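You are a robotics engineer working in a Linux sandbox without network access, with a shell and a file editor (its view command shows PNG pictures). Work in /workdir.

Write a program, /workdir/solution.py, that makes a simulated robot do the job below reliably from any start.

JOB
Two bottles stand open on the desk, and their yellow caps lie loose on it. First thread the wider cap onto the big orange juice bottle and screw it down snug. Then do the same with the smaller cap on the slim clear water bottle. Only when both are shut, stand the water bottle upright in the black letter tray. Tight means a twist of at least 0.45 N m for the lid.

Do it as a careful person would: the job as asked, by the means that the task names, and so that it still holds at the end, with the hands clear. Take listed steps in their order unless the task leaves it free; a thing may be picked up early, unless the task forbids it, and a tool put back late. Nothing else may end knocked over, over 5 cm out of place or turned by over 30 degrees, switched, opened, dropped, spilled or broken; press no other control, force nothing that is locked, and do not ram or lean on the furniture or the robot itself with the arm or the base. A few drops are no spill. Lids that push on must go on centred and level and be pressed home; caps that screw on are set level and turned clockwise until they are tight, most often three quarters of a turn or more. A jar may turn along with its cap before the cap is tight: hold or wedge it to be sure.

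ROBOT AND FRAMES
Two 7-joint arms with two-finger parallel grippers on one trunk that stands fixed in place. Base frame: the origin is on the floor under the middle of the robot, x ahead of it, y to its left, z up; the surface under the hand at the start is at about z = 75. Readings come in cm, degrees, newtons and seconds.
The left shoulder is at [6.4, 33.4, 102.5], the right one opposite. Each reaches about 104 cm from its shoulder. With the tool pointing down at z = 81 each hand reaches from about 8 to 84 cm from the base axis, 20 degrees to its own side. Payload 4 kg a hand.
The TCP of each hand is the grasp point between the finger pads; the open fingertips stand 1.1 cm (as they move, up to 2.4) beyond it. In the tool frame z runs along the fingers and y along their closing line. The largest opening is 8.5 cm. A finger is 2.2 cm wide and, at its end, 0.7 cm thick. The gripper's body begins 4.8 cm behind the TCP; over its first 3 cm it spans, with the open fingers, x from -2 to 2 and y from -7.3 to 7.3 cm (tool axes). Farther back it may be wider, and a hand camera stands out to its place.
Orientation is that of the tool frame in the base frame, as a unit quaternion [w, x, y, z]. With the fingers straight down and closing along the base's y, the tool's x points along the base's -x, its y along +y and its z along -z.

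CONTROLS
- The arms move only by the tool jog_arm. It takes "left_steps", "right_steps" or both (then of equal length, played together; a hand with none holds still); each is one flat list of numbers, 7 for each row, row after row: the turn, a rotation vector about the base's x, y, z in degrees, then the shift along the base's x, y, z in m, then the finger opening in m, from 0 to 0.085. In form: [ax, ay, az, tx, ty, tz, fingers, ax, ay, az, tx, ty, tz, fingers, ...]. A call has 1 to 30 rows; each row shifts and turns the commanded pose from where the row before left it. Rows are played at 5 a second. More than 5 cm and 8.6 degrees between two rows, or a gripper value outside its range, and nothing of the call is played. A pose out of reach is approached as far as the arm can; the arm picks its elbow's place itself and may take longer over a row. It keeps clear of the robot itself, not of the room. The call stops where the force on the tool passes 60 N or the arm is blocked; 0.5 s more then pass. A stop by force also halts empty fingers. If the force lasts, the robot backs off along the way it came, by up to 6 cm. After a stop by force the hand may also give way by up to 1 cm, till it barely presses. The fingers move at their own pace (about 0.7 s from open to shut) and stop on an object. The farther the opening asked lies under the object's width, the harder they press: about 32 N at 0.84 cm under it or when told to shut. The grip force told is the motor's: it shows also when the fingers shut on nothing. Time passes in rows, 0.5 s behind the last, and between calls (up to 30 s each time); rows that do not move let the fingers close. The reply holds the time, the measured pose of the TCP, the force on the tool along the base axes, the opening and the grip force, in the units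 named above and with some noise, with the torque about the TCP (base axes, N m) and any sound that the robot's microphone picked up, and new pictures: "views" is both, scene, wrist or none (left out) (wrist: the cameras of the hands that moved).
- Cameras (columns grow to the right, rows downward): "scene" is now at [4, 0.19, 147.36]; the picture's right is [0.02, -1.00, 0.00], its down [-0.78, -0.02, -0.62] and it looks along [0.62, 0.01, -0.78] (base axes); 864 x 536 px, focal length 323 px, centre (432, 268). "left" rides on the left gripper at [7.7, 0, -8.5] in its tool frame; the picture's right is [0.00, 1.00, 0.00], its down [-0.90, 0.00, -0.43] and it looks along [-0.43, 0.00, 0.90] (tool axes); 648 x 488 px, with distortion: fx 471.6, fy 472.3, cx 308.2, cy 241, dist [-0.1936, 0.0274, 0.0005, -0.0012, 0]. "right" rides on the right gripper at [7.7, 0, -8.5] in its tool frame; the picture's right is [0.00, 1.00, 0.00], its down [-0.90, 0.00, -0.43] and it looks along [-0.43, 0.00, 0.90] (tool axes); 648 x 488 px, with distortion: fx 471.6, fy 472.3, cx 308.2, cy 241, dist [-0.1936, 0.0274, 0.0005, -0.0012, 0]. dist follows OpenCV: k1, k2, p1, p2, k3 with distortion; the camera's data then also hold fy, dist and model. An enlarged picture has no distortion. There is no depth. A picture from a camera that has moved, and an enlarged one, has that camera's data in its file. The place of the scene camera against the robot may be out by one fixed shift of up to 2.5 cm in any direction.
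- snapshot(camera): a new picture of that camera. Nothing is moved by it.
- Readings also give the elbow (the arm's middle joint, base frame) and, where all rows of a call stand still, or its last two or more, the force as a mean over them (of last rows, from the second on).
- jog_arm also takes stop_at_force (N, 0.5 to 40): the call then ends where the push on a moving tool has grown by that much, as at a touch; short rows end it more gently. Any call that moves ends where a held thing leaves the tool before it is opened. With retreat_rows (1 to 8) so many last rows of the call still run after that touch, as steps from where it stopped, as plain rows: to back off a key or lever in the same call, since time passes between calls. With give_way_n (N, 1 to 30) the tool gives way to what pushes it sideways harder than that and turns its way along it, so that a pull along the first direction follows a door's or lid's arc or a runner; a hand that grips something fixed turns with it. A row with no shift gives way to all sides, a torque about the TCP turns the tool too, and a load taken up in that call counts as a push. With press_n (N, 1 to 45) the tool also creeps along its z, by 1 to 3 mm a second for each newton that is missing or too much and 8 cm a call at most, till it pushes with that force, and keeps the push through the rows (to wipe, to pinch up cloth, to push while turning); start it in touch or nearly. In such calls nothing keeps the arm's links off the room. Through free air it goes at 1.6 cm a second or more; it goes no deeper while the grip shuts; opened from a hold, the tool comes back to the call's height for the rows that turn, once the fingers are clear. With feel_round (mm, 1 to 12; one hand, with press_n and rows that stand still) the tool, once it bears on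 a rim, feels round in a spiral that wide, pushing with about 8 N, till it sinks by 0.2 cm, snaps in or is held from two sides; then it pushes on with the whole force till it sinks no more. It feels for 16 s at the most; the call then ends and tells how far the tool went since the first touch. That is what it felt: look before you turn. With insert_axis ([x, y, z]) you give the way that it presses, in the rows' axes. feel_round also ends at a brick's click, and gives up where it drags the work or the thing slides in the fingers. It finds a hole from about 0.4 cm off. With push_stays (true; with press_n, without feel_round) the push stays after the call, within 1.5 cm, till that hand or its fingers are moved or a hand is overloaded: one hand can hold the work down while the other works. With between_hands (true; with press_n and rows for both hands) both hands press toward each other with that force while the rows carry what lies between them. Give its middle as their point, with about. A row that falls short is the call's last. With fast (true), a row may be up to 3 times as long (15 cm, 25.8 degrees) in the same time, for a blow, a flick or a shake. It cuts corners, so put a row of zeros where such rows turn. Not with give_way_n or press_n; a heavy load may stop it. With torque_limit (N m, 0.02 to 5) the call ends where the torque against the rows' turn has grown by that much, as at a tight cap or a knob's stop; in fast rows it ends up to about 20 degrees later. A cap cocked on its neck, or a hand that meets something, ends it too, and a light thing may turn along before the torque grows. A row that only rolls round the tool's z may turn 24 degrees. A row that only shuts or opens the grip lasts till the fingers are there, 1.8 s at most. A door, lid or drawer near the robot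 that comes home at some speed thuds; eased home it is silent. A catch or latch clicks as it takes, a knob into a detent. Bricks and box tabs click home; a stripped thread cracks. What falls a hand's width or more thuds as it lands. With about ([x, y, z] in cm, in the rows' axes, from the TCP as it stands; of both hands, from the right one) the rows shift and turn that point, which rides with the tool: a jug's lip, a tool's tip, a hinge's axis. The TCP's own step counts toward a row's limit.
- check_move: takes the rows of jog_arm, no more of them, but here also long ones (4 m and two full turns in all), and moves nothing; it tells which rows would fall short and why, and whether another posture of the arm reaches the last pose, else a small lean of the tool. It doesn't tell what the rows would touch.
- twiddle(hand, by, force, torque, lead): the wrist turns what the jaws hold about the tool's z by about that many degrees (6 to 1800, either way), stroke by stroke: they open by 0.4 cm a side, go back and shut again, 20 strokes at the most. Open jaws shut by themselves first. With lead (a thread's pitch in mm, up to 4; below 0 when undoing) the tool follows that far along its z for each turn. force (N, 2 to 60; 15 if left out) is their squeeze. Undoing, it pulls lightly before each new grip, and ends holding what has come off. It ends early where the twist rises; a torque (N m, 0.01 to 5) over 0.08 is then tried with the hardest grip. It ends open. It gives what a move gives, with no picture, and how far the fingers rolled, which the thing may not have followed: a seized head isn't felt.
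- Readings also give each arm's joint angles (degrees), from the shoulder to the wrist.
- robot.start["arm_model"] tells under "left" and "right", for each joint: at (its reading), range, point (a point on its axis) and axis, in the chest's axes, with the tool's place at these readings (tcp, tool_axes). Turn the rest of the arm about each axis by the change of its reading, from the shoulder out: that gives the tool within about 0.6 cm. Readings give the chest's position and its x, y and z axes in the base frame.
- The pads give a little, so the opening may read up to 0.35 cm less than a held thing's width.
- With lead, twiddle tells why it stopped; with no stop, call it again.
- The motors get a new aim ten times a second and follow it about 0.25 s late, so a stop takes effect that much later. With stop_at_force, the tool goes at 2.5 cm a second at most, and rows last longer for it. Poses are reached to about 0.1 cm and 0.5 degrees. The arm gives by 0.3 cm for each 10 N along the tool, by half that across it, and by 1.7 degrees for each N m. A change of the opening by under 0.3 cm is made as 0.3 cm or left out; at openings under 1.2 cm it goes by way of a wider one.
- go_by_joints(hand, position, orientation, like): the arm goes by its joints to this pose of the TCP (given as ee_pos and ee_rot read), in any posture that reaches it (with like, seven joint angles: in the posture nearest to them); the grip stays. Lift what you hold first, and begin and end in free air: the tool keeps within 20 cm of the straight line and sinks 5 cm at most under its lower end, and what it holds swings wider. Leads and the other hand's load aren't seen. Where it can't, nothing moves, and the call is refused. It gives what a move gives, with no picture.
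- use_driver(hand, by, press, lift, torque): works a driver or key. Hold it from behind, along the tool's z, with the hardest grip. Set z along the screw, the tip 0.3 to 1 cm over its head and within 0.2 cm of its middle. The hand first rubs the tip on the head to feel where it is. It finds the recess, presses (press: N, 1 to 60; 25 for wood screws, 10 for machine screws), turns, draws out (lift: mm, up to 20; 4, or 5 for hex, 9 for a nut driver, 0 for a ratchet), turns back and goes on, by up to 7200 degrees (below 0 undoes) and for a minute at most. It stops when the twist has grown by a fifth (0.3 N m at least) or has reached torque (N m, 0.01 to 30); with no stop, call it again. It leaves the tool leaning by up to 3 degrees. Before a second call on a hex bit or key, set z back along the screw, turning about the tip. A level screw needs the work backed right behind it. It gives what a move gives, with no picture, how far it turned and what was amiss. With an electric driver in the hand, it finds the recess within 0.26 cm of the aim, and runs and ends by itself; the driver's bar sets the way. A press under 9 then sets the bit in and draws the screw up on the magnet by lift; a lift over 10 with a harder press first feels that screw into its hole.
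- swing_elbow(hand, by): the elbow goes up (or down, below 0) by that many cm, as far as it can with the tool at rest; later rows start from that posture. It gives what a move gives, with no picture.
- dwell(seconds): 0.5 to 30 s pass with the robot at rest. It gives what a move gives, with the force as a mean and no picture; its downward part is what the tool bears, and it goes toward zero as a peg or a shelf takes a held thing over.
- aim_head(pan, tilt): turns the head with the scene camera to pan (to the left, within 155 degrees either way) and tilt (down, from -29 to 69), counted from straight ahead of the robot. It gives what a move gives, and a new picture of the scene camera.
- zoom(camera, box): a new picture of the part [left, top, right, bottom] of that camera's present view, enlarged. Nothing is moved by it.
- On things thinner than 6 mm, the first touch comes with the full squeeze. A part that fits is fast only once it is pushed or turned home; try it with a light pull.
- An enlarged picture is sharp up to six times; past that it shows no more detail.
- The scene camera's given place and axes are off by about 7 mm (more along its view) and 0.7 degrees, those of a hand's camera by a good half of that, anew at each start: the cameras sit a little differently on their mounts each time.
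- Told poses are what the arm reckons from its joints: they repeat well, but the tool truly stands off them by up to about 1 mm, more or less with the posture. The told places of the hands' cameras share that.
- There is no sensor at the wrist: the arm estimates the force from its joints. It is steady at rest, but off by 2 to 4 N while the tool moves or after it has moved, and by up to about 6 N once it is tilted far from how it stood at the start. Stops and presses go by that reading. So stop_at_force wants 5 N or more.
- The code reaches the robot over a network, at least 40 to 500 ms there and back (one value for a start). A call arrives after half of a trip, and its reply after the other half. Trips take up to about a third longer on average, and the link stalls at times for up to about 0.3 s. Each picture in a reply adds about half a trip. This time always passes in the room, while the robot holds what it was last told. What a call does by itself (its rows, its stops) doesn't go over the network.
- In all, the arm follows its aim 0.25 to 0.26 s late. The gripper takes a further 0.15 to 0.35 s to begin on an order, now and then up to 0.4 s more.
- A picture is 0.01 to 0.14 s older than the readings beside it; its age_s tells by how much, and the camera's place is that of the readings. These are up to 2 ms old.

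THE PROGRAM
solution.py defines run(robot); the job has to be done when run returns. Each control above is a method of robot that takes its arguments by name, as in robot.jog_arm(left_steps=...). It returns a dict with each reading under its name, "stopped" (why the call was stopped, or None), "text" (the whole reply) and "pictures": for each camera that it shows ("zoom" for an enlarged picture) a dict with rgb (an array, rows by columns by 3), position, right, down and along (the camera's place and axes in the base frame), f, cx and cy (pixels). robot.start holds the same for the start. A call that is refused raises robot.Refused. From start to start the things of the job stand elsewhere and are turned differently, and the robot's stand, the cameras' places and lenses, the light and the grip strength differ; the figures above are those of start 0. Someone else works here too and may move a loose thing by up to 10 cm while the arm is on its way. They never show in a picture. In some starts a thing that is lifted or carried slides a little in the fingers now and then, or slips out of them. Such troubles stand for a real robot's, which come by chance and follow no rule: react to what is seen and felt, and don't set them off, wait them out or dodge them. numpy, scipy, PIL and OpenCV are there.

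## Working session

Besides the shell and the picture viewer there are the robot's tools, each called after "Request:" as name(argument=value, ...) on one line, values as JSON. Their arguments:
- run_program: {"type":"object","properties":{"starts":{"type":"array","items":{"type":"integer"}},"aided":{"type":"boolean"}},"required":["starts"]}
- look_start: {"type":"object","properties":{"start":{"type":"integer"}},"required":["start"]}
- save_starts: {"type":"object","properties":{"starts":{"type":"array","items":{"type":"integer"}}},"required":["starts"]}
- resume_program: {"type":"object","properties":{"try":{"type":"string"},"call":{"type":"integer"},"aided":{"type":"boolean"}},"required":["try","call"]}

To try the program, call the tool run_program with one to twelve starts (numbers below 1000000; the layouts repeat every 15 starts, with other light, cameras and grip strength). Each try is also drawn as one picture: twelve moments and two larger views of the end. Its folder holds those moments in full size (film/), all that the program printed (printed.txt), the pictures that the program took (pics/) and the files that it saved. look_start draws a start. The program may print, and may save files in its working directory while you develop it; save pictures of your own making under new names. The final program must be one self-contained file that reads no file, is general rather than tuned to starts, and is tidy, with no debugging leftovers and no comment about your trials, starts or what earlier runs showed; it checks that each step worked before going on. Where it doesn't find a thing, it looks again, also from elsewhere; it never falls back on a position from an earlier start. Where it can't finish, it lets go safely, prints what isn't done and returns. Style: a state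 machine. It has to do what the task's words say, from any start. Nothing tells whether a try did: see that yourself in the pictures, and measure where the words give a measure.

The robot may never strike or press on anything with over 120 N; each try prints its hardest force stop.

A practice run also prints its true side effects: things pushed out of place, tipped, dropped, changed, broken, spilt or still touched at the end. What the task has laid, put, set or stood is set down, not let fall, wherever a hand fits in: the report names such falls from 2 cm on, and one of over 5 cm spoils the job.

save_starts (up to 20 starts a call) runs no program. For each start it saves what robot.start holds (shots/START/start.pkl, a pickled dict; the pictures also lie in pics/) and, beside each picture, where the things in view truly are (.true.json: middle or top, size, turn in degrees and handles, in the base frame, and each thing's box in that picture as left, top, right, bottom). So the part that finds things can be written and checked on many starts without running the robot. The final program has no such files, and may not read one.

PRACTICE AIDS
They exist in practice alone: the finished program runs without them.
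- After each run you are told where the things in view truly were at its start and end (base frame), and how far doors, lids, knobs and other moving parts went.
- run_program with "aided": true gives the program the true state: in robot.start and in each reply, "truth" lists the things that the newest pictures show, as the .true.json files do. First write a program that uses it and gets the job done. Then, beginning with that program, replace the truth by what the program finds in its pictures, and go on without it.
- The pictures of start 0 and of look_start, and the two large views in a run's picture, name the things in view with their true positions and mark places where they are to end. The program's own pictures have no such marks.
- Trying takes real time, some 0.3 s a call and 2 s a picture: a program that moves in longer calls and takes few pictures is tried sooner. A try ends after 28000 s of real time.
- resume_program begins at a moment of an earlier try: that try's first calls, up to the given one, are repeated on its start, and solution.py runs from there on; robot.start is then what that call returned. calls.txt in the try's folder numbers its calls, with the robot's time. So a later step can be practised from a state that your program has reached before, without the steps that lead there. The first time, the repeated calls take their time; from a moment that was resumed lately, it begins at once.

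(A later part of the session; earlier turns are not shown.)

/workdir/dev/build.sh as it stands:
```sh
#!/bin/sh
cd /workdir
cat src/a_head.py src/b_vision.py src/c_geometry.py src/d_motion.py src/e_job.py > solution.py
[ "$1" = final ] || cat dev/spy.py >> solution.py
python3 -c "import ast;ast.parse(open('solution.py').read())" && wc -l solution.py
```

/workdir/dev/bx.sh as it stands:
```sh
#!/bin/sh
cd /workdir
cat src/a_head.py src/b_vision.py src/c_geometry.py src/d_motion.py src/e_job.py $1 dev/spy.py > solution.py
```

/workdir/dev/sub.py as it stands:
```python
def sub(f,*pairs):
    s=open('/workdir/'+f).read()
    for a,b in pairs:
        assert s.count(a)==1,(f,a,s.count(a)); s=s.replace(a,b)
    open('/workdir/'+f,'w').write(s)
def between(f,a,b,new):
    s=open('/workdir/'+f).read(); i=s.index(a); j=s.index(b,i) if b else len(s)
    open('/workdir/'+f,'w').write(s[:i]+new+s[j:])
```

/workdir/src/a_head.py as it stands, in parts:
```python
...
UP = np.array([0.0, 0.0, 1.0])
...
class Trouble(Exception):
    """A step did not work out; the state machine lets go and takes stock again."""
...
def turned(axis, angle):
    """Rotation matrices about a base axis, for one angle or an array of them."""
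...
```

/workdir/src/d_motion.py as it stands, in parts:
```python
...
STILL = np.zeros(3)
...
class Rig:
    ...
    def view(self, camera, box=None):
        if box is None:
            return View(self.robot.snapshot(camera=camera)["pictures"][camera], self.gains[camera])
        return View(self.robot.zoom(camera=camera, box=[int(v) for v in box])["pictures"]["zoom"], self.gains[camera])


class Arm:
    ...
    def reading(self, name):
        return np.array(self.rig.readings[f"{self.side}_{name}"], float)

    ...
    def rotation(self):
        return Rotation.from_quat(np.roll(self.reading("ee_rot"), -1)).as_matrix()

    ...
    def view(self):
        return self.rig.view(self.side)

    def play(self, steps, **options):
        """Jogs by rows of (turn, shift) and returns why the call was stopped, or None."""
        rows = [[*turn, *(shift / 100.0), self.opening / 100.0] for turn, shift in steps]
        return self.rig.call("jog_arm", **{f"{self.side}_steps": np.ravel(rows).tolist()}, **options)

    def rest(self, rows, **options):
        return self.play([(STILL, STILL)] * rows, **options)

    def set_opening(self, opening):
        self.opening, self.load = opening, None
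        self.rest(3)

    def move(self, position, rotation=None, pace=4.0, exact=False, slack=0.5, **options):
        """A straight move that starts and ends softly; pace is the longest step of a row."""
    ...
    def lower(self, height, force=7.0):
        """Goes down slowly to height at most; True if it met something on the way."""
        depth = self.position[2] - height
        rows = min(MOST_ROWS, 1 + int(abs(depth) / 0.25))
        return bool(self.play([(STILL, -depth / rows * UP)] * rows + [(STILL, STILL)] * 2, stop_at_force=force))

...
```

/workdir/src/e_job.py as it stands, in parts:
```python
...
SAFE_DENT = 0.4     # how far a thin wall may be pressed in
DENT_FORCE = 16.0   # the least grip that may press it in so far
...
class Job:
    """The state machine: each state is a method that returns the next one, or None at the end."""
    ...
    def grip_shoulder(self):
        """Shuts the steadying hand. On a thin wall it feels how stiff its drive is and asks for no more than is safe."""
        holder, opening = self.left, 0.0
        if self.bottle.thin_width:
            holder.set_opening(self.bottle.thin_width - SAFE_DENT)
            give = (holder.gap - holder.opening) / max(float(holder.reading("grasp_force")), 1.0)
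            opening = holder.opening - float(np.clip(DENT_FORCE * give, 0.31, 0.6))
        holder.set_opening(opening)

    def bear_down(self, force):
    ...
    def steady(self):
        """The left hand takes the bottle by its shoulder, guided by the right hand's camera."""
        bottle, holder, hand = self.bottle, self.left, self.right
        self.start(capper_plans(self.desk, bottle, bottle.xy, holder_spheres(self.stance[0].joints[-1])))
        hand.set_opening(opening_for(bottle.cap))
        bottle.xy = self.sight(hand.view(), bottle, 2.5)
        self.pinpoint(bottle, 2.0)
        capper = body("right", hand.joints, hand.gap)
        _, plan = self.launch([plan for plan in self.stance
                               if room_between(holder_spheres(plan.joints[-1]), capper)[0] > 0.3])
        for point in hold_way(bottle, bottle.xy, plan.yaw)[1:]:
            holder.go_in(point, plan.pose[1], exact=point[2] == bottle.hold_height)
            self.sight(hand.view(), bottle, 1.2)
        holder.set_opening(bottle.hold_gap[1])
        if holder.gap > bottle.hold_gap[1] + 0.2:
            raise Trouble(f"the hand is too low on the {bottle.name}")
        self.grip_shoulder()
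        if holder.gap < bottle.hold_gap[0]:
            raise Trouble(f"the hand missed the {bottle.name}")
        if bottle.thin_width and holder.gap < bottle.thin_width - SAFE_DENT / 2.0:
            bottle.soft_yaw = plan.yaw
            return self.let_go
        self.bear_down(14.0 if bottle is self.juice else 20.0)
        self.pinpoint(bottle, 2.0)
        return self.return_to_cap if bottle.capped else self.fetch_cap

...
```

```bash
cd /workdir && python3 - <<'E'
import sys; sys.path.insert(0,'dev')
from sub import sub
sub('src/e_job.py',
('''        """Shuts the steadying hand. On a thin wall it feels how stiff its drive is and asks for no more than is safe."""
        holder, opening = self.left, 0.0
        if self.bottle.thin_width:
            holder.set_opening(self.bottle.thin_width - SAFE_DENT)
            give = (holder.gap - holder.opening) / max(float(holder.reading("grasp_force")), 1.0)
            opening = holder.opening - float(np.clip(DENT_FORCE * give, 0.31, 0.6))
        holder.set_opening(opening)
''','''        """Shuts the steadying hand; False if the wall gives way.

        On a thin wall it first feels how stiff its drive is, and then asks for no more than is safe.
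        """
        holder, thin_width = self.left, self.bottle.thin_width
        if thin_width is None:
            holder.set_opening(0.0)
            return True
        holder.set_opening(thin_width - SAFE_DENT)
        light_gap = holder.gap
        give = (light_gap - holder.opening) / max(float(holder.reading("grasp_force")), 1.0)
        holder.set_opening(holder.opening - float(np.clip(DENT_FORCE * give, 0.31, 0.6)))
        return holder.gap > max(light_gap - 0.1, thin_width - 0.75 * SAFE_DENT)
'''),
('''        self.grip_shoulder()
        if holder.gap < bottle.hold_gap[0]:
            raise Trouble(f"the hand missed the {bottle.name}")
        if bottle.thin_width and holder.gap < bottle.thin_width - SAFE_DENT / 2.0:
''','''        stiff = self.grip_shoulder()
        if holder.gap < bottle.hold_gap[0]:
            raise Trouble(f"the hand missed the {bottle.name}")
        if not stiff:
'''))
E
awk '/seat_cap/{f=1} f{print} /let_go/{if(f)exit}' runs/040_start213/log.txt | cut -c1-260; cat dev/x_capped.py
```

```text
>>> [103 s] seat_cap
#50 jog_arm {} t=106.4 right n=13 p=[59.39, -37.07, 103.47] g=4.03/36.1 F=[-0.6, 0.9, 0.4] Tz=-0.05 q=[-29, 42, -55, 63, 33, 90, 62] (l [59.23, -36.97, 91.11] 6.17 Fz=15.6 Tz=-0.54)
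      truth #50 lid4.1 [59.3, -37.1, 101.7] yaw 90.0 tilt 0
#51 jog_arm {} t=108.5 right n=6 p=[59.41, -37.06, 103.53] g=4.03/36.3 F=[-0.4, 0.2, 0.6] Tz=-0.18 q=[-33, 48, -72, 63, 45, 96, 123] (l [59.23, -36.97, 91.11] 6.17 Fz=15.9 Tz=-0.55)
      truth #51 lid4.1 [59.4, -37.1, 101.8] yaw 158.0 tilt 0
#52 snapshot {'camera': 'right'}
#53 jog_arm {} t=110.8 right n=7 p=[59.44, -37.15, 99.36] g=4.03/36.5 F=[0.2, 0.8, 0.6] Tz=-0.07 q=[-35, 50, -71, 69, 46, 90, 121] (l [59.23, -36.97, 91.11] 6.17 Fz=15.8 Tz=-0.54)
      truth #53 lid4.1 [59.4, -37.1, 97.6] yaw 158.0 tilt 0
#54 jog_arm {'stop_at_force': 7.0} t=113.8 right n=14 p=[59.46, -37.11, 97.46] g=4.03/36.7 F=[-0.6, 0.2, 0.7] Tz=0.05 q=[-35, 51, -70, 71, 47, 87, 120] (l [59.27, -36.94, 91.11] 6.17 Fz=16.4 Tz=-0.53) || stopped in row 11 (right hand): the force on the tool ch
      truth #54 lid4.1 [59.4, -37.1, 95.7] yaw 158.0 tilt 0
#55 jog_arm {'press_n': 8} t=115.6 right n=6 p=[59.44, -37.08, 97.45] g=4.03/36.6 F=[-1.3, 1.1, 8.6] Tz=0.05 q=[-35, 51, -70, 71, 47, 87, 120] (l [59.26, -36.92, 91.1] 6.17 Fz=16.5 Tz=-0.53)
>>> [116 s] screw_down
#56 jog_arm {'press_n': 8, 'torque_limit': 0.3} t=117.7 right n=7 p=[59.42, -37.09, 97.4] g=4.03/36.3 F=[-0.7, -0.5, 5.2] Tz=-0.03 q=[-31, 45, -56, 71, 37, 82, 70] (l [59.24, -36.93, 91.1] 6.17 Fz=16.2 Tz=-0.31)
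      truth #56 lid4.1 [59.4, -37.1, 95.6] yaw 102.0 tilt 0
#57 jog_arm {'press_n': 8, 'torque_limit': 0.3} t=119.8 right n=7 p=[59.47, -37.07, 97.33] g=4.03/36.4 F=[-1.5, 0.2, 6.1] Tz=-0.04 q=[-26, 40, -42, 72, 26, 78, 22] (l [59.23, -36.9, 91.11] 6.17 Fz=17.1 Tz=-0.34)
      truth #57 lid4.1 [59.4, -37.1, 95.6] yaw 46.0 tilt 0
#58 jog_arm {'press_n': 8, 'torque_limit': 0.3} t=122.0 right n=7 p=[59.5, -37.12, 97.28] g=4.03/37.0 F=[-1.3, -1.6, 7.4] Tz=-0.13 q=[-19, 37, -27, 72, 16, 74, -27] (l [59.26, -36.91, 91.11] 6.17 Fz=17.1 Tz=-0.39)
      truth #58 lid4.1 [59.4, -37.1, 95.5] yaw -10.0 tilt 0
#59 jog_arm {'press_n': 8, 'torque_limit': 0.3} t=124.5 right n=7 p=[59.49, -37.13, 97.24] g=4.03/36.5 F=[-2.0, -0.9, 5.7] Tz=-0.08 q=[-11, 34, -12, 73, 7, 72, -77] (l [59.3, -36.91, 91.12] 6.17 Fz=17.0 Tz=-0.27)
      truth #59 lid4.1 [59.4, -37.1, 95.5] yaw -66.0 tilt 0
#60 jog_arm {'press_n': 8, 'torque_limit': 0.3} t=126.0 right n=7 p=[59.46, -37.17, 97.21] g=4.03/36.4 F=[-0.4, -1.0, -1.2] Tz=-0.26 q=[-7, 34, -5, 74, 3, 72, -99] (l [59.3, -36.96, 91.12] 6.17 Fz=15.1 Tz=-0.08) || stopped in row 5 (right hand): the torque gre
      truth #60 lid4.1 [59.4, -37.1, 95.4] yaw -92.0 tilt 0
#61 jog_arm {'press_n': 8} t=127.7 right n=5 p=[59.45, -37.11, 97.2] g=4.03/36.2 F=[-4.1, -1.1, 8.4] Tz=0.36 q=[-7, 34, -4, 74, 3, 72, -100] (l [59.3, -36.91, 91.11] 6.17 Fz=16.8 Tz=-0.7)
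>>> [128 s] tighten
#62 jog_arm {} t=129.8 right n=3 p=[59.45, -37.13, 97.21] g=5.24/0.0 F=[-1.0, -0.5, -0.6] Tz=0.02 q=[-7, 34, -4, 74, 3, 72, -100] (l [59.29, -36.93, 91.11] 6.17 Fz=17.3 Tz=-0.37)
#63 jog_arm {} t=134.3 right n=14 p=[59.49, -37.19, 96.6] g=5.24/0.1 F=[-0.1, -0.5, 0.7] Tz=-0.06 q=[-37, 57, -82, 73, 58, 92, 92] (l [59.29, -36.94, 91.11] 6.17 Fz=17.3 Tz=-0.47)
#64 jog_arm {} t=135.5 right n=3 p=[59.44, -37.06, 97.42] g=5.24/0.0 F=[-1.6, 0.3, -1.7] Tz=-0.1 q=[-36, 57, -82, 71, 56, 94, 93] (l [59.3, -36.94, 91.11] 6.17 Fz=17.4 Tz=-0.44)
#65 jog_arm {} t=136.8 right n=3 p=[59.42, -37.1, 97.34] g=5.24/0.1 F=[-1.8, 0.8, -0.9] Tz=-0.06 q=[-36, 57, -82, 71, 57, 94, 94] (l [59.3, -36.94, 91.11] 6.17 Fz=17.1 Tz=-0.44)
#66 jog_arm {} t=138.4 right n=5 p=[59.4, -37.12, 97.3] g=5.24/0.1 F=[-0.3, 0.7, -0.4] Tz=0.02 q=[-36, 57, -81, 71, 56, 93, 91] (l [59.3, -36.94, 91.11] 6.17 Fz=17.2 Tz=-0.45)
#67 jog_arm {} t=140.1 right n=5 p=[59.46, -37.1, 97.34] g=5.24/0.0 F=[-0.8, 0.5, -0.3] Tz=-0.03 q=[-36, 56, -80, 71, 56, 93, 88] (l [59.3, -36.94, 91.11] 6.17 Fz=16.5 Tz=-0.33)
#68 jog_arm {} t=141.8 right n=5 p=[59.43, -37.06, 97.33] g=5.24/0.0 F=[-0.9, 0.2, -0.8] Tz=-0.12 q=[-36, 56, -80, 71, 55, 92, 85] (l [59.3, -36.95, 91.11] 6.17 Fz=17.2 Tz=-0.44)
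#69 jog_arm {} t=143.6 right n=3 p=[59.48, -37.12, 97.34] g=4.0/37.1 F=[0.4, -0.7, 1.0] Tz=-0.03 q=[-36, 56, -80, 72, 55, 92, 85] (l [59.31, -36.95, 91.11] 6.17 Fz=17.1 Tz=-0.57)
#70 jog_arm {'press_n': 10} t=145.3 right n=5 p=[59.49, -37.11, 97.33] g=4.0/37.2 F=[-0.9, -2.2, 9.7] Tz=0.25 q=[-36, 56, -79, 71, 55, 92, 83] (l [59.31, -36.94, 91.12] 6.17 Fz=16.0 Tz=-0.42)
#71 jog_arm {'press_n': 10} t=146.9 right n=5 p=[59.48, -37.11, 97.33] g=4.0/36.9 F=[0.3, -2.8, 9.9] Tz=0.3 q=[-36, 55, -79, 72, 54, 91, 80] (l [59.31, -36.94, 91.12] 6.17 Fz=15.8 Tz=-0.48)
      truth #71 lid4.1 [59.4, -37.1, 95.4] yaw -97.0 tilt 0
#72 jog_arm {'press_n': 10} t=148.6 right n=5 p=[59.48, -37.11, 97.33] g=4.0/36.6 F=[0.4, -2.6, 10.4] Tz=0.38 q=[-36, 55, -78, 72, 54, 91, 78] (l [59.31, -36.94, 91.12] 6.17 Fz=15.9 Tz=-0.57)
#73 jog_arm {'press_n': 10} t=150.2 right n=5 p=[59.48, -37.11, 97.33] g=4.0/37.2 F=[-0.7, -2.8, 10.6] Tz=0.47 q=[-36, 55, -77, 72, 53, 91, 75] (l [59.3, -36.93, 91.12] 6.17 Fz=16.0 Tz=-0.63)
      truth #73 lid4.1 [59.4, -37.1, 95.4] yaw -103.0 tilt 0
#74 jog_arm {'press_n': 10} t=151.9 right n=5 p=[59.47, -37.1, 97.33] g=4.0/37.0 F=[-2.4, -3.5, 9.8] Tz=0.52 q=[-36, 54, -77, 72, 52, 90, 72] (l [59.3, -36.92, 91.12] 6.17 Fz=16.3 Tz=-0.84)
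#75 jog_arm {'press_n': 10} t=153.5 right n=5 p=[59.47, -37.07, 97.32] g=4.0/36.5 F=[-1.3, -3.3, 9.2] Tz=0.6 q=[-36, 54, -76, 72, 52, 90, 70] (l [59.3, -36.9, 91.12] 6.17 Fz=16.4 Tz=-1.2)
      truth #75 lid4.1 [59.4, -37.0, 95.4] yaw -107.0 tilt 0
#76 jog_arm {'press_n': 10} t=155.2 right n=5 p=[59.47, -37.07, 97.32] g=4.0/37.5 F=[-2.1, -1.9, 11.2] Tz=0.71 q=[-36, 54, -75, 72, 52, 89, 68] (l [59.3, -36.89, 91.13] 6.11 Fz=16.7 Tz=-1.43)
>>> The wide cap is on the juice bottle, tightened with 0.64 N m.
>>> [155 s] let_go

def run(robot):
    job = Job(robot)
    job.juice.wear_cap(); job.juice.tight = True; job.bottle = job.water
    job.run()
```

```bash
cd /workdir && cat > dev/x_cock.py <<'E'

TILT = 8.0


def run(robot):
    job = Job(robot)
    hand = job.right
    hand.opening = 0.0
    job.left.opening = 0.0

    def show(tag):
        t = [t for t in job.rig.readings['truth'] if t['name'] == 'lid' and t['centre'][2] > 90]
        print(tag, hand.position, 'Tz', hand.twist, 'T', hand.reading('wrist_torque'), 'F', hand.reading('wrist_force'), 'g', hand.gap,
              [(x['centre'], x['yaw'], x['tilt']) for x in t], job.rig.readings['stopped'])
    centre = hand.position - 2.0 * UP
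    R = turned('x', TILT)
    hand.move(centre + R @ (2.0 * UP), R @ hand.rotation, exact=True)
    show('tilted')
    hand.lower(96.6); show('lowered')
    hand.rest(6, press_n=8); show('pressed')
    for i in range(6):
        axis = hand.rotation[:, 2]
        hand.play([(8.0 * axis, STILL)] * 5, press_n=8, torque_limit=0.6); show('turn')
    hand.rest(3); show('end')
    hand.set_opening(5.3); show('open')
    hand.view()
E
dev/bx.sh dev/x_cock.py
```

```text
(no output)
```

Request:
resume_program(try="040_start213", call=53, aided=true)

```text
start 213: the program ran to its end; ended at 131 s after 15 calls; force stops 0; side effects: juice is still touched; picture: runs/041_start213/film.png
truly, at the start (base frame, cm): orange juice bottle middle [59.1, -36.9, 85.4], turned 178.0 degrees; water bottle middle [73.8, 5.0, 85.6], turned -173.0 degrees; letter tray top [43.2, 36.9, 75.4], turned -35.0 degrees; lid middle [42.0, -24.0, 75.7], turned 90.0 degrees; lid middle [40.0, 0.0, 75.6], turned 90.0 degrees
truly, at the end (base frame, cm): orange juice bottle middle [59.5, -37.0, 85.4], turned 180.0 degrees; water bottle middle [73.8, 5.0, 85.6], turned -173.0 degrees; lid middle [59.5, -37.0, 95.7], turned -83.0 degrees; lid middle [40.0, 0.0, 75.6], turned 90.0 degrees
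tilted [ 59.49 -37.38  99.32] Tz 0.07 T [-0.08 -0.22  0.07] F [-0.1  1.1 -0.2] g 4.03 [([59.5, -37.1, 97.6], 158.0, 8)] None
lowered [ 59.46 -37.38  98.59] Tz 0.03 T [-0.04 -0.19  0.03] F [0.8 0.9 0.6] g 4.03 [([59.4, -37.1, 96.8], 158.0, 8)] stopped in row 6 (right hand): the force on the tool changed by as much as was asked; the commanded pose now lies on the row's line, as far along as the tool got
pressed [ 59.44 -37.33  98.55] Tz 0.02 T [-0.08 -0.19  0.02] F [0.5 0.4 8.1] g 4.03 [([59.4, -37.1, 96.8], 158.0, 8)] None
turn [ 59.46 -37.3   97.92] Tz -0.11 T [ 0.1   0.08 -0.11] F [ 0.3 -0.4 -0.3] g 4.03 [([59.4, -37.1, 96.2], 118.0, 8)] None
turn [ 59.44 -37.28  97.63] Tz -0.02 T [ 0.07 -0.08 -0.02] F [-1.7 -2.7  7.9] g 4.03 [([59.4, -37.1, 95.9], 78.0, 7)] None
turn [ 59.5  -37.34  97.61] Tz -0.01 T [-0.01 -0.29 -0.01] F [-1.5 -2.4  7.5] g 4.03 [([59.4, -37.1, 95.9], 38.0, 7)] None
turn [ 59.52 -37.38  97.66] Tz -0.07 T [ 0.   -0.16 -0.07] F [ 0.6 -3.1  7.6] g 4.03 [([59.5, -37.1, 95.9], -2.0, 8)] None
turn [ 59.51 -37.37  97.62] Tz -0.01 T [ 0.06 -0.1  -0.01] F [-1.  -2.6  7.3] g 4.03 [([59.5, -37.1, 95.9], -42.0, 8)] None
turn [ 59.49 -37.4   97.58] Tz 0.0 T [-0.12  0.15  0.  ] F [-2.2 -1.7  8.6] g 4.03 [([59.5, -37.1, 95.9], -82.0, 7)] None
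end [ 59.49 -37.4   97.58] Tz 0.02 T [-0.08  0.1   0.02] F [-1.7 -2.1  8. ] g 4.03 [([59.5, -37.1, 95.9], -82.0, 7)] None
open [ 59.52 -37.43  97.57] Tz 0.01 T [-0.02 -0.04  0.01] F [-0.7  0.4  0.6] g 5.36 [([59.5, -37.0, 95.7], -83.0, 0)] None
```

```bash
cd /workdir && sed -i 's/^TILT = .*/TILT = 4.5/; s/for i in range(6)/for i in range(7)/' dev/x_cock.py && dev/bx.sh dev/x_cock.py
```

```text
(no output)
```

Request:
resume_program(try="040_start213", call=53, aided=true)

```text
start 213: the program ran to its end; ended at 132 s after 16 calls; force stops 0; side effects: juice is still touched; picture: runs/042_start213/film.png
truly, at the start (base frame, cm): orange juice bottle middle [59.1, -36.9, 85.4], turned 178.0 degrees; water bottle middle [73.8, 5.0, 85.6], turned -173.0 degrees; letter tray top [43.2, 36.9, 75.4], turned -35.0 degrees; lid middle [42.0, -24.0, 75.7], turned 90.0 degrees; lid middle [40.0, 0.0, 75.6], turned 90.0 degrees
truly, at the end (base frame, cm): orange juice bottle middle [59.4, -37.1, 85.4], turned 179.0 degrees; water bottle middle [73.8, 5.0, 85.6], turned -173.0 degrees; lid middle [59.4, -37.1, 95.7], turned -123.0 degrees; lid middle [40.0, 0.0, 75.6], turned 90.0 degrees
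tilted [ 59.47 -37.26  99.35] Tz 0.05 T [-0.1  -0.21  0.05] F [-0.5  1.1  0. ] g 4.03 [([59.4, -37.1, 97.6], 158.0, 5)] None
lowered [ 59.43 -37.21  98.46] Tz 0.08 T [-0.17 -0.3   0.08] F [-0.3  1.3  0.5] g 4.03 [([59.4, -37.1, 96.7], 158.0, 5)] stopped in row 7 (right hand): the force on the tool changed by as much as was asked; the commanded pose now lies on the row's line, as far along as the tool got
pressed [ 59.46 -37.2   98.42] Tz -0.01 T [-0.29 -0.24 -0.01] F [-0.7  1.8  7.7] g 4.03 [([59.4, -37.1, 96.7], 158.0, 4)] None
turn [ 59.44 -37.2   97.54] Tz -0.08 T [-0.04  0.02 -0.08] F [ 0.2 -0.7  5.8] g 4.03 [([59.4, -37.1, 95.8], 118.0, 4)] None
turn [ 59.46 -37.21  97.57] Tz 0.0 T [ 0.07 -0.06  0.  ] F [ 0.  -2.   8.1] g 4.03 [([59.4, -37.1, 95.8], 78.0, 5)] None
turn [ 59.47 -37.23  97.53] Tz 0.01 T [ 0.08 -0.11  0.01] F [-0.9 -1.9  7.6] g 4.03 [([59.4, -37.1, 95.8], 38.0, 5)] None
turn [ 59.5  -37.26  97.6 ] Tz -0.09 T [ 0.03 -0.12 -0.09] F [-1.1 -1.8  7.8] g 4.03 [([59.4, -37.1, 95.8], -3.0, 5)] None
turn [ 59.49 -37.29  97.59] Tz -0.06 T [ 0.07 -0.12 -0.06] F [-2.4 -1.8  6.4] g 4.03 [([59.4, -37.1, 95.8], -42.0, 5)] None
turn [ 59.44 -37.33  97.58] Tz -0.03 T [-0.05  0.04 -0.03] F [-2.  -1.2  8.2] g 4.03 [([59.4, -37.1, 95.8], -82.0, 5)] None
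turn [ 59.44 -37.35  97.6 ] Tz 0.05 T [-0.08 -0.1   0.05] F [-4.  -1.5  7.4] g 4.03 [([59.5, -37.1, 95.8], -122.0, 5)] None
end [ 59.44 -37.35  97.6 ] Tz 0.05 T [-0.07 -0.09  0.05] F [-4.  -1.5  7.4] g 4.03 [([59.5, -37.1, 95.8], -122.0, 5)] None
open [ 59.43 -37.34  97.56] Tz 0.06 T [ 0.09 -0.31  0.06] F [-0.9 -0.4 -0.3] g 5.36 [([59.4, -37.1, 95.7], -123.0, 0)] None
```

```bash
cd /workdir && dev/build.sh final && awk 'length>120{print FILENAME": "FNR": "length}' solution.py; python3 -m pyflakes solution.py 2>&1 | head; python3 - <<'E'
import ast,re
s=open('/workdir/solution.py').read()
t=ast.parse(s)
names=[n.name for n in ast.walk(t) if isinstance(n,(ast.FunctionDef,ast.ClassDef))]
names+=[x.id for n in t.body if isinstance(n,ast.Assign) for tt in n.targets for x in ast.walk(tt) if isinstance(x,ast.Name)]
for n in names:
    if len(re.findall(r'\b'+n+r'\b',s))<2: print('unused',n)
E
grep -l "has moved" runs/*/printed.txt | head -20; grep -h "has moved" runs/0[34]*/printed.txt | sort | uniq -c; dev/build.sh
```

```text
1364 solution.py
solution.py: 763: 122
solution.py: 1189: 123
python3.13: No module named pyflakes
runs/028_start34/printed.txt
1428 solution.py
```

Request:
run_program(starts=[300,301,302,304,307,308,310,311,312,317,322,325], aided=true)

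```text
start 300: the program ran to its end; ended at 476 s after 209 calls; force stops 0; side effects: none; picture: runs/043_start300/film.png
truly, at the start (base frame, cm): orange juice bottle middle [66.1, -33.0, 85.4], turned 60.0 degrees; water bottle middle [48.2, 10.4, 85.6], turned 63.0 degrees; letter tray top [45.2, 36.9, 75.4], turned 176.0 degrees; lid middle [40.0, -10.0, 75.6], turned 90.0 degrees
truly, at the end (base frame, cm): orange juice bottle middle [66.3, -33.0, 85.4], turned 60.0 degrees; water bottle middle [46.9, 37.1, 86.0], turned 43.0 degrees; letter tray top [45.2, 36.9, 75.4], turned 176.0 degrees; lid middle [46.9, 37.1, 96.4], turned -79.0 degrees
[0 s] survey
[27 s] choose [ 66.1 -33.3] [48.5 10.2] [ 42.  -34.4] [ 40.3 -10.4]
[27 s] steady
[69 s] fetch_cap
[106 s] seat_cap
[128 s] screw_down
[140 s] tighten
The wide cap is on the juice bottle, tightened with 0.68 N m.
[167 s] let_go
[188 s] choose [ 66.4 -33.3] [48.5 10.2] [ 40.3 -10.4]
[188 s] steady
[250 s] fetch_cap
[283 s] seat_cap
[304 s] screw_down
[317 s] tighten
The small cap is on the water bottle, tightened with 0.78 N m.
[369 s] let_go
[390 s] choose [ 66.4 -33.3] [48.3 10.3]
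[390 s] stow
[446 s] survey
[470 s] choose [ 66. -33.] [47.1 37.3]
[470 s] finish
Both bottles are shut, and the water bottle stands in the tray.

start 301: the program ran to its end; ended at 431 s after 201 calls; force stops 0; side effects: none; picture: runs/043_start301/film.png
truly, at the start (base frame, cm): orange juice bottle middle [27.3, -19.9, 85.4], turned 20.0 degrees; water bottle middle [48.9, 6.2, 85.6], turned 19.0 degrees; letter tray top [37.9, 33.9, 75.4], turned 136.0 degrees; lid middle [37.0, -29.0, 75.7], turned 90.0 degrees; lid middle [35.0, -5.0, 75.6], turned 90.0 degrees; letter tray middle [37.9, 33.9, 78.2], turned 136.0 degrees
truly, at the end (base frame, cm): orange juice bottle middle [27.3, -19.9, 85.4], turned 21.0 degrees; water bottle middle [38.1, 32.1, 86.0], turned 10.0 degrees; lid middle [38.1, 32.1, 96.4], turned -53.0 degrees; lid middle [27.3, -19.9, 95.4], turned 8.0 degrees
[0 s] survey
[25 s] choose [ 27.3 -20. ] [48.9  6.1] [ 37.  -29.1] [35.  -5.1]
[25 s] steady
[74 s] fetch_cap
[105 s] seat_cap
[117 s] screw_down
[129 s] tighten
The wide cap is on the juice bottle, tightened with 0.71 N m.
[148 s] let_go
[168 s] choose [ 27.4 -20. ] [48.9  6.1] [35.  -5.1]
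[168 s] steady
[218 s] fetch_cap
[247 s] seat_cap
SLIDE 0.14
[266 s] screw_down
[281 s] tighten
The small cap is on the water bottle, tightened with 0.67 N m.
[332 s] let_go
[351 s] choose [ 27.4 -20. ] [48.9  6.1]
[351 s] stow
[403 s] survey
[426 s] choose [ 27.3 -20. ] [38.1 31.8]
[426 s] finish
Both bottles are shut, and the water bottle stands in the tray.

start 302: the program ran to its end; ended at 561 s after 235 calls; force stops 0; side effects: none; picture: runs/043_start302/film.png
truly, at the start (base frame, cm): orange juice bottle middle [46.5, -17.1, 85.4], turned -67.0 degrees; water bottle middle [67.1, -0.6, 85.6], turned 97.0 degrees; letter tray top [59.9, 24.0, 75.4], turned -115.0 degrees; lid middle [42.0, -29.0, 75.7], turned 90.0 degrees; lid middle [40.0, -5.0, 75.6], turned 90.0 degrees
truly, at the end (base frame, cm): orange juice bottle middle [46.7, -17.3, 85.4], turned -69.0 degrees; water bottle middle [63.0, 25.1, 86.0], turned 85.0 degrees; letter tray top [59.9, 24.0, 75.4], turned -115.0 degrees
[0 s] survey
[25 s] choose [ 46.6 -16.9] [67.2 -0.4] [ 42.1 -28.7] [39.9 -4.8]
[25 s] steady
[82 s] fetch_cap
[114 s] seat_cap
[133 s] screw_down
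[147 s] tighten
The wide cap is on the juice bottle, tightened with 0.77 N m.
[173 s] let_go
[197 s] choose [ 46.8 -17.3] [67.2 -0.4] [39.9 -4.8]
[197 s] bring_near
[239 s] choose [ 46.8 -17.3] [57. -3.] [39.9 -4.8]
[239 s] steady
[282 s] let_go
[295 s] choose [ 46.8 -17.3] [57.  -3.3] [39.9 -4.8]
[295 s] steady
[350 s] fetch_cap
[382 s] seat_cap
[396 s] screw_down
[412 s] tighten
The small cap is on the water bottle, tightened with 0.68 N m.
[450 s] let_go
[474 s] choose [ 46.8 -17.3] [57.2 -3.5]
[474 s] stow
[529 s] survey
[555 s] choose [ 46.7 -17. ] [63.4 24.7]
[555 s] finish
Both bottles are shut, and the water bottle stands in the tray.

start 304: the program ran to its end; ended at 556 s after 245 calls; force stops 0; side effects: none; picture: runs/043_start304/film.png
truly, at the start (base frame, cm): orange juice bottle middle [44.8, -41.7, 85.4], turned -157.0 degrees; water bottle middle [35.5, 3.1, 85.6], turned -116.0 degrees; letter tray top [57.8, 19.8, 75.4], turned -177.0 degrees; lid middle [40.0, -5.0, 75.6], turned 90.0 degrees; letter tray middle [57.8, 19.8, 78.2], turned -177.0 degrees; lid middle [42.0, -29.0, 75.7], turned 90.0 degrees
truly, at the end (base frame, cm): orange juice bottle middle [44.8, -41.9, 85.4], turned -158.0 degrees; water bottle middle [57.0, 20.1, 86.0], turned -148.0 degrees; lid middle [44.8, -41.9, 95.4], turned 149.0 degrees
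[0 s] survey
[19 s] choose [ 44.3 -41.9] [35.4  2.6] [ 41.5 -29.3] [39.9 -5.5]
[19 s] lay_out_cap
[76 s] choose [ 44.3 -41.9] [35.4  2.6] [ 36. -21.] [39.9 -5.5]
[76 s] steady
[126 s] fetch_cap
[158 s] seat_cap
[170 s] screw_down
[183 s] tighten
The wide cap is on the juice bottle, tightened with 0.76 N m.
[206 s] let_go
[228 s] choose [ 44.8 -41.9] [35.4  2.6] [39.9 -5.5]
[228 s] lay_out_cap
[276 s] choose [ 44.8 -41.9] [35.4  2.6] [45. -9.]
[276 s] steady
[330 s] fetch_cap
[361 s] seat_cap
[374 s] screw_down
[409 s] tighten
The small cap is on the water bottle, tightened with 0.72 N m.
[456 s] let_go
[476 s] choose [ 44.8 -41.9] [35.5  3.1]
[476 s] stow
[528 s] survey
[550 s] choose [ 44.5 -41.5] [57.4 20. ]
[550 s] finish
Both bottles are shut, and the water bottle stands in the tray.

start 307: the program ran to its end; ended at 586 s after 235 calls; force stops 0; side effects: none; picture: runs/043_start307/film.png
truly, at the start (base frame, cm): orange juice bottle middle [49.5, 1.5, 85.4], turned -151.0 degrees; water bottle middle [60.6, 4.3, 85.6], turned -81.0 degrees; letter tray top [56.3, 35.5, 75.4], turned 157.0 degrees; lid middle [37.0, -29.0, 75.7], turned 90.0 degrees; lid middle [35.0, -5.0, 75.6], turned 90.0 degrees
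truly, at the end (base frame, cm): orange juice bottle middle [49.5, 1.4, 85.4], turned -155.0 degrees; water bottle middle [56.9, 35.1, 86.0], turned -98.0 degrees; letter tray top [56.3, 35.5, 75.4], turned 157.0 degrees; lid middle [56.9, 35.1, 96.4], turned -107.0 degrees
[0 s] survey
[32 s] choose [49.2  1.8] [60.4  4.6] [ 37.  -28.5] [34.7 -4.7]
[32 s] steady
[88 s] fetch_cap
[127 s] seat_cap
[150 s] screw_down
[181 s] tighten
The wide cap is on the juice bottle, tightened with 0.78 N m.
[203 s] let_go
[228 s] choose [49.6  1.4] [60.4  4.6] [34.7 -4.7]
[228 s] bring_near
[273 s] choose [49.6  1.4] [ 60. -12.] [34.7 -4.7]
[273 s] steady
[327 s] fetch_cap
[363 s] seat_cap
SLIDE 0.1
[378 s] screw_down
[392 s] tighten
The small cap is on the water bottle, tightened with 0.73 N m.
[462 s] let_go
[484 s] choose [49.6  1.4] [ 60.1 -12.5]
[484 s] stow
[552 s] survey
[580 s] choose [49.1  1.8] [57.1 34.8]
[580 s] finish
Both bottles are shut, and the water bottle stands in the tray.

start 308: the program ran to its end; ended at 422 s after 197 calls; force stops 0; side effects: none; picture: runs/043_start308/film.png
truly, at the start (base frame, cm): orange juice bottle middle [63.0, -27.2, 85.4], turned -12.0 degrees; water bottle middle [45.9, 6.2, 85.6], turned 167.0 degrees; letter tray top [49.1, 37.5, 75.4], turned 89.0 degrees; lid middle [42.0, -34.0, 75.7], turned 90.0 degrees; lid middle [40.0, -10.0, 75.6], turned 90.0 degrees
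truly, at the end (base frame, cm): orange juice bottle middle [63.2, -27.3, 85.4], turned -7.0 degrees; water bottle middle [48.3, 39.7, 86.0], turned 142.0 degrees; letter tray top [49.1, 37.5, 75.4], turned 89.0 degrees; lid middle [48.3, 39.7, 96.4], turned -64.0 degrees
[0 s] survey
[24 s] choose [ 62.5 -26.7] [45.3  6.3] [ 41.5 -33.4] [39.3 -9.8]
[24 s] steady
[71 s] fetch_cap
[102 s] seat_cap
[120 s] screw_down
[132 s] tighten
The wide cap is on the juice bottle, tightened with 0.81 N m.
[156 s] let_go
[178 s] choose [ 63.2 -27.2] [45.3  6.3] [39.3 -9.8]
[178 s] steady
[235 s] fetch_cap
[264 s] seat_cap
[280 s] screw_down
[292 s] tighten
The small cap is on the water bottle, tightened with 0.71 N m.
[324 s] let_go
[344 s] choose [ 63.2 -27.2] [45.9  6.3]
[344 s] stow
[396 s] survey
[417 s] choose [ 62.6 -26.7] [48.2 39.6]
[417 s] finish
Both bottles are shut, and the water bottle stands in the tray.

start 310: the program ran to its end; ended at 498 s after 228 calls; force stops 0; side effects: none; picture: runs/043_start310/film.png
truly, at the start (base frame, cm): orange juice bottle middle [42.8, -6.7, 85.4], turned 164.0 degrees; water bottle middle [30.4, 7.7, 85.6], turned -71.0 degrees; letter tray top [38.2, 39.5, 75.4], turned 55.0 degrees; lid middle [37.0, -29.0, 75.7], turned 90.0 degrees; letter tray middle [38.2, 39.5, 78.2], turned 55.0 degrees; lid middle [35.0, -5.0, 75.6], turned 90.0 degrees
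truly, at the end (base frame, cm): orange juice bottle middle [42.9, -6.8, 85.4], turned 164.0 degrees; water bottle middle [30.4, 7.7, 85.6], turned -71.0 degrees; letter tray top [38.2, 39.5, 75.4], turned 55.0 degrees; letter tray middle [38.2, 39.5, 78.2], turned 55.0 degrees
[0 s] survey
[25 s] choose [42.2 -6.9] [29.9  7.3] [ 36.4 -28.7] [34.3 -5.1]
[25 s] steady
[78 s] fetch_cap
fetch_cap: stopped in row 16 (right hand): the held thing left the tool; the commanded pose is now the measured one
[112 s] recover
[130 s] survey
[161 s] choose [42.5 -7.4] [30.4  7. ] [ 49.6 -15.5] [34.7 -5.8]
[161 s] lay_out_cap
[207 s] choose [42.5 -7.4] [30.4  7. ] [ 57. -15.] [34.7 -5.8]
[207 s] turn_cap_over
[254 s] survey
[274 s] choose [42.5 -7.4] [30.4  7. ] [ 56.6 -16.5] [34.7 -5.8]
[274 s] turn_cap_over
turn_cap_over: the wide cap isn't to be seen
[294 s] recover
[301 s] survey
[321 s] choose [42.6 -7.4] [30.4  7. ] [ 56.6 -16.4] [34.6 -5.7]
[321 s] turn_cap_over
turn_cap_over: the wide cap isn't to be seen
[342 s] recover
[349 s] survey
[369 s] choose [42.6 -7.4] [30.4  7. ] [ 56.6 -16.4] [34.6 -5.7]
[369 s] turn_cap_over
turn_cap_over: the wide cap isn't to be seen
[390 s] recover
[397 s] survey
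[417 s] choose [42.6 -7.4] [30.4  7. ] [ 56.6 -16.4] [34.6 -5.7]
[417 s] turn_cap_over
turn_cap_over: the wide cap isn't to be seen
[438 s] recover
[445 s] survey
[465 s] choose [42.5 -7.4] [30.4  7. ] [ 56.6 -16.4] [34.7 -5.8]
[465 s] turn_cap_over
turn_cap_over: the wide cap isn't to be seen
[485 s] give_up
Not done: the juice bottle isn't shut tight; the water bottle isn't shut tight; the water bottle doesn't stand in the tray.

start 311: the program ran to its end; ended at 511 s after 221 calls; force stops 0; side effects: none; picture: runs/043_start311/film.png
truly, at the start (base frame, cm): orange juice bottle middle [46.0, -35.1, 85.4], turned 122.0 degrees; water bottle middle [47.6, -2.7, 85.6], turned -16.0 degrees; letter tray top [48.4, 38.0, 75.4], turned 87.0 degrees; lid middle [37.0, -34.0, 75.7], turned 90.0 degrees; lid middle [35.0, -10.0, 75.6], turned 90.0 degrees
truly, at the end (base frame, cm): orange juice bottle middle [45.9, -35.2, 85.4], turned 117.0 degrees; water bottle middle [47.0, 38.6, 86.0], turned -19.0 degrees; letter tray top [48.4, 38.0, 75.4], turned 87.0 degrees; lid middle [47.0, 38.6, 96.4], turned -105.0 degrees; lid middle [45.9, -35.2, 95.4], turned -68.0 degrees
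[0 s] survey
[22 s] choose [ 46.1 -35.3] [47.7 -2.8] [ 37. -34.] [ 35. -10.]
[22 s] lay_out_cap
[81 s] choose [ 46.1 -35.3] [47.7 -2.8] [ 54. -18.] [ 35. -10.]
[81 s] steady
[137 s] fetch_cap
[168 s] seat_cap
[184 s] screw_down
[197 s] tighten
The wide cap is on the juice bottle, tightened with 0.78 N m.
[224 s] let_go
[244 s] choose [ 46.  -35.5] [47.7 -2.8] [ 35. -10.]
[244 s] steady
[303 s] fetch_cap
[332 s] seat_cap
[350 s] screw_down
[380 s] tighten
The small cap is on the water bottle, tightened with 0.74 N m.
[405 s] let_go
[426 s] choose [ 46.  -35.5] [47.6 -2.9]
[426 s] stow
[483 s] survey
[506 s] choose [ 46.  -35.3] [46.9 38.6]
[506 s] finish
Both bottles are shut, and the water bottle stands in the tray.

start 312: the program ran to its end; ended at 498 s after 218 calls; force stops 0; side effects: none; picture: runs/043_start312/film.png
truly, at the start (base frame, cm): orange juice bottle middle [50.4, -30.6, 85.4], turned 134.0 degrees; water bottle middle [60.5, -5.6, 85.6], turned -144.0 degrees; letter tray top [59.3, 26.4, 75.4], turned 129.0 degrees; lid middle [37.0, -34.0, 75.7], turned 90.0 degrees; letter tray middle [59.3, 26.4, 78.2], turned 129.0 degrees; lid middle [35.0, -10.0, 75.6], turned 90.0 degrees
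truly, at the end (base frame, cm): orange juice bottle middle [50.5, -30.8, 85.4], turned 135.0 degrees; water bottle middle [59.2, 24.8, 86.0], turned 176.0 degrees; lid middle [50.5, -30.8, 95.4], turned 25.0 degrees
[0 s] survey
[26 s] choose [ 50.2 -30.8] [60.5 -5.8] [ 36.8 -34.1] [ 35.  -10.2]
[26 s] steady
[77 s] fetch_cap
[110 s] seat_cap
[124 s] screw_down
[153 s] tighten
The wide cap is on the juice bottle, tightened with 0.72 N m.
[176 s] let_go
[199 s] choose [ 50.4 -30.7] [60.5 -5.8] [ 35.  -10.2]
[199 s] steady
[262 s] fetch_cap
[294 s] seat_cap
[313 s] screw_down
[327 s] tighten
The small cap is on the water bottle, tightened with 0.70 N m.
[394 s] let_go
[416 s] choose [ 50.4 -30.7] [60.5 -5.7]
[416 s] stow
[473 s] survey
[494 s] choose [ 50.2 -30.9] [59.1 24.9]
[494 s] finish
Both bottles are shut, and the water bottle stands in the tray.

start 317: the program ran to its end; ended at 492 s after 236 calls; force stops 0; side effects: none; picture: runs/043_start317/film.png
truly, at the start (base frame, cm): orange juice bottle middle [46.5, -17.1, 85.4], turned -67.0 degrees; water bottle middle [67.1, -0.6, 85.6], turned 97.0 degrees; letter tray top [59.9, 24.0, 75.4], turned -115.0 degrees; letter tray middle [59.9, 24.0, 78.2], turned -115.0 degrees; lid middle [40.0, -5.0, 75.6], turned 90.0 degrees; lid middle [42.0, -29.0, 75.7], turned 90.0 degrees
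truly, at the end (base frame, cm): orange juice bottle middle [46.5, -17.3, 85.4], turned -70.0 degrees; water bottle middle [60.9, 24.1, 86.0], turned 81.0 degrees; letter tray top [59.9, 24.0, 75.4], turned -115.0 degrees
[0 s] survey
[21 s] choose [ 46.  -17.2] [66.8 -0.8] [ 41.6 -29.2] [39.7 -5.3]
[21 s] steady
[69 s] fetch_cap
[98 s] seat_cap
[115 s] screw_down
[127 s] tighten
The wide cap is on the juice bottle, tightened with 0.63 N m.
[148 s] let_go
[168 s] choose [ 46.5 -17.2] [66.8 -0.8] [39.7 -5.3]
[168 s] bring_near
[207 s] choose [ 46.5 -17.2] [57. -3.] [39.7 -5.3]
[207 s] steady
[245 s] let_go
[256 s] choose [ 46.5 -17.2] [57.  -2.9] [39.7 -5.3]
[256 s] steady
[306 s] fetch_cap
[335 s] seat_cap
[353 s] screw_down
[365 s] tighten
The small cap is on the water bottle, tightened with 0.69 N m.
[395 s] let_go
[414 s] choose [ 46.5 -17.2] [57. -3.]
[414 s] stow
[464 s] survey
[487 s] choose [ 46.1 -17.4] [61. 24.]
[487 s] finish
Both bottles are shut, and the water bottle stands in the tray.

start 322: the program ran to its end; ended at 529 s after 212 calls; force stops 0; side effects: none; picture: runs/043_start322/film.png
truly, at the start (base frame, cm): orange juice bottle middle [49.5, 1.5, 85.4], turned -151.0 degrees; water bottle middle [60.6, 4.3, 85.6], turned -81.0 degrees; letter tray top [56.3, 35.5, 75.4], turned 157.0 degrees; lid middle [35.0, -5.0, 75.6], turned 90.0 degrees; lid middle [37.0, -29.0, 75.7], turned 90.0 degrees
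truly, at the end (base frame, cm): orange juice bottle middle [49.4, 1.4, 85.4], turned -153.0 degrees; water bottle middle [56.0, 34.8, 86.0], turned -87.0 degrees; lid middle [56.0, 34.8, 96.4], turned -107.0 degrees
[0 s] survey
[32 s] choose [50.1  1.6] [61.4  4.4] [ 37.6 -29.1] [35.4 -4.7]
[32 s] steady
[88 s] fetch_cap
[125 s] seat_cap
[149 s] screw_down
[163 s] tighten
The wide cap is on the juice bottle, tightened with 0.58 N m.
[190 s] let_go
[214 s] choose [49.3  1.3] [61.4  4.4] [35.4 -4.7]
[214 s] bring_near
[257 s] choose [49.3  1.3] [ 60. -12.] [35.4 -4.7]
[257 s] steady
[311 s] fetch_cap
[347 s] seat_cap
SLIDE 0.12
[365 s] screw_down
[379 s] tighten
The small cap is on the water bottle, tightened with 0.71 N m.
[409 s] let_go
[432 s] choose [49.3  1.3] [ 59.2 -12.6]
[432 s] stow
[495 s] survey
[523 s] choose [49.9  1.5] [56.2 34.6]
[523 s] finish
Both bottles are shut, and the water bottle stands in the tray.

start 325: the program ran to its end; ended at 1205 s after 509 calls; force stops 0; side effects: none; picture: runs/043_start325/film.png
truly, at the start (base frame, cm): orange juice bottle middle [42.8, -6.7, 85.4], turned 164.0 degrees; water bottle middle [30.4, 7.7, 85.6], turned -71.0 degrees; letter tray top [38.2, 39.5, 75.4], turned 55.0 degrees; lid middle [37.0, -29.0, 75.7], turned 90.0 degrees; lid middle [35.0, -5.0, 75.6], turned 90.0 degrees
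truly, at the end (base frame, cm): orange juice bottle middle [42.9, -6.8, 85.4], turned 165.0 degrees; water bottle middle [39.3, 39.9, 86.0], turned -69.0 degrees; letter tray top [38.2, 39.5, 75.4], turned 55.0 degrees; lid middle [39.3, 39.9, 96.4], turned -4.0 degrees; letter tray middle [38.2, 39.5, 78.3], turned 55.0 degrees
[0 s] survey
[24 s] choose [42.5 -6.6] [30.1  7.6] [ 36.6 -28.7] [34.4 -5. ]
[24 s] steady
[76 s] fetch_cap
[110 s] seat_cap
[123 s] screw_down
[152 s] tighten
The wide cap is on the juice bottle, tightened with 0.58 N m.
[172 s] let_go
[193 s] choose [42.9 -6.9] [30.1  7.6] [34.4 -5. ]
[193 s] lay_out_cap
[253 s] choose [42.9 -6.9] [30.1  7.6] [ 36. -21.]
[253 s] steady
[314 s] fetch_cap
[350 s] seat_cap
seat_cap: the small cap doesn't sit on the neck
[383 s] recover
recover: stopped in row 7 (right hand): the held thing left the tool; the commanded pose is now the measured one
[393 s] recover
[411 s] survey
[442 s] choose [42.6 -6.7] [30.1  7.7] [ 24.8 -35.7]
[442 s] lay_out_cap
[498 s] choose [42.6 -6.7] [30.1  7.7] [ 36. -39.]
[498 s] turn_cap_over
[559 s] survey
[580 s] choose [42.6 -7.1] [30.3  7.3] [ 35.9 -38.3]
[580 s] turn_cap_over
[622 s] survey
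[641 s] choose [42.6 -7.1] [30.3  7.3] [ 35.  -39.1]
[641 s] steady
[683 s] fetch_cap
[717 s] seat_cap
seat_cap: stopped in row 13 (right hand): the held thing left the tool; the commanded pose is now the measured one
[720 s] recover
[738 s] survey
[762 s] choose [42.6 -6.7] [29.9  8.1] [ 24.  -10.9]
[762 s] lay_out_cap
[808 s] choose [42.6 -6.7] [29.9  8.1] [ 39. -24.]
[808 s] turn_cap_over
[853 s] survey
[872 s] choose [42.6 -6.7] [30.1  7.7] [ 39.2 -24.5]
[872 s] turn_cap_over
[917 s] survey
[935 s] choose [42.7 -6.3] [30.1  7.7] [ 38.1 -23.3]
[935 s] steady
[985 s] fetch_cap
[1020 s] seat_cap
[1035 s] screw_down
[1048 s] tighten
The small cap is on the water bottle, tightened with 0.62 N m.
[1101 s] let_go
[1122 s] choose [42.7 -6.3] [30.5  7.6]
[1122 s] stow
[1175 s] survey
[1200 s] choose [42.6 -6.7] [39.2 39.4]
[1200 s] finish
Both bottles are shut, and the water bottle stands in the tray.
```

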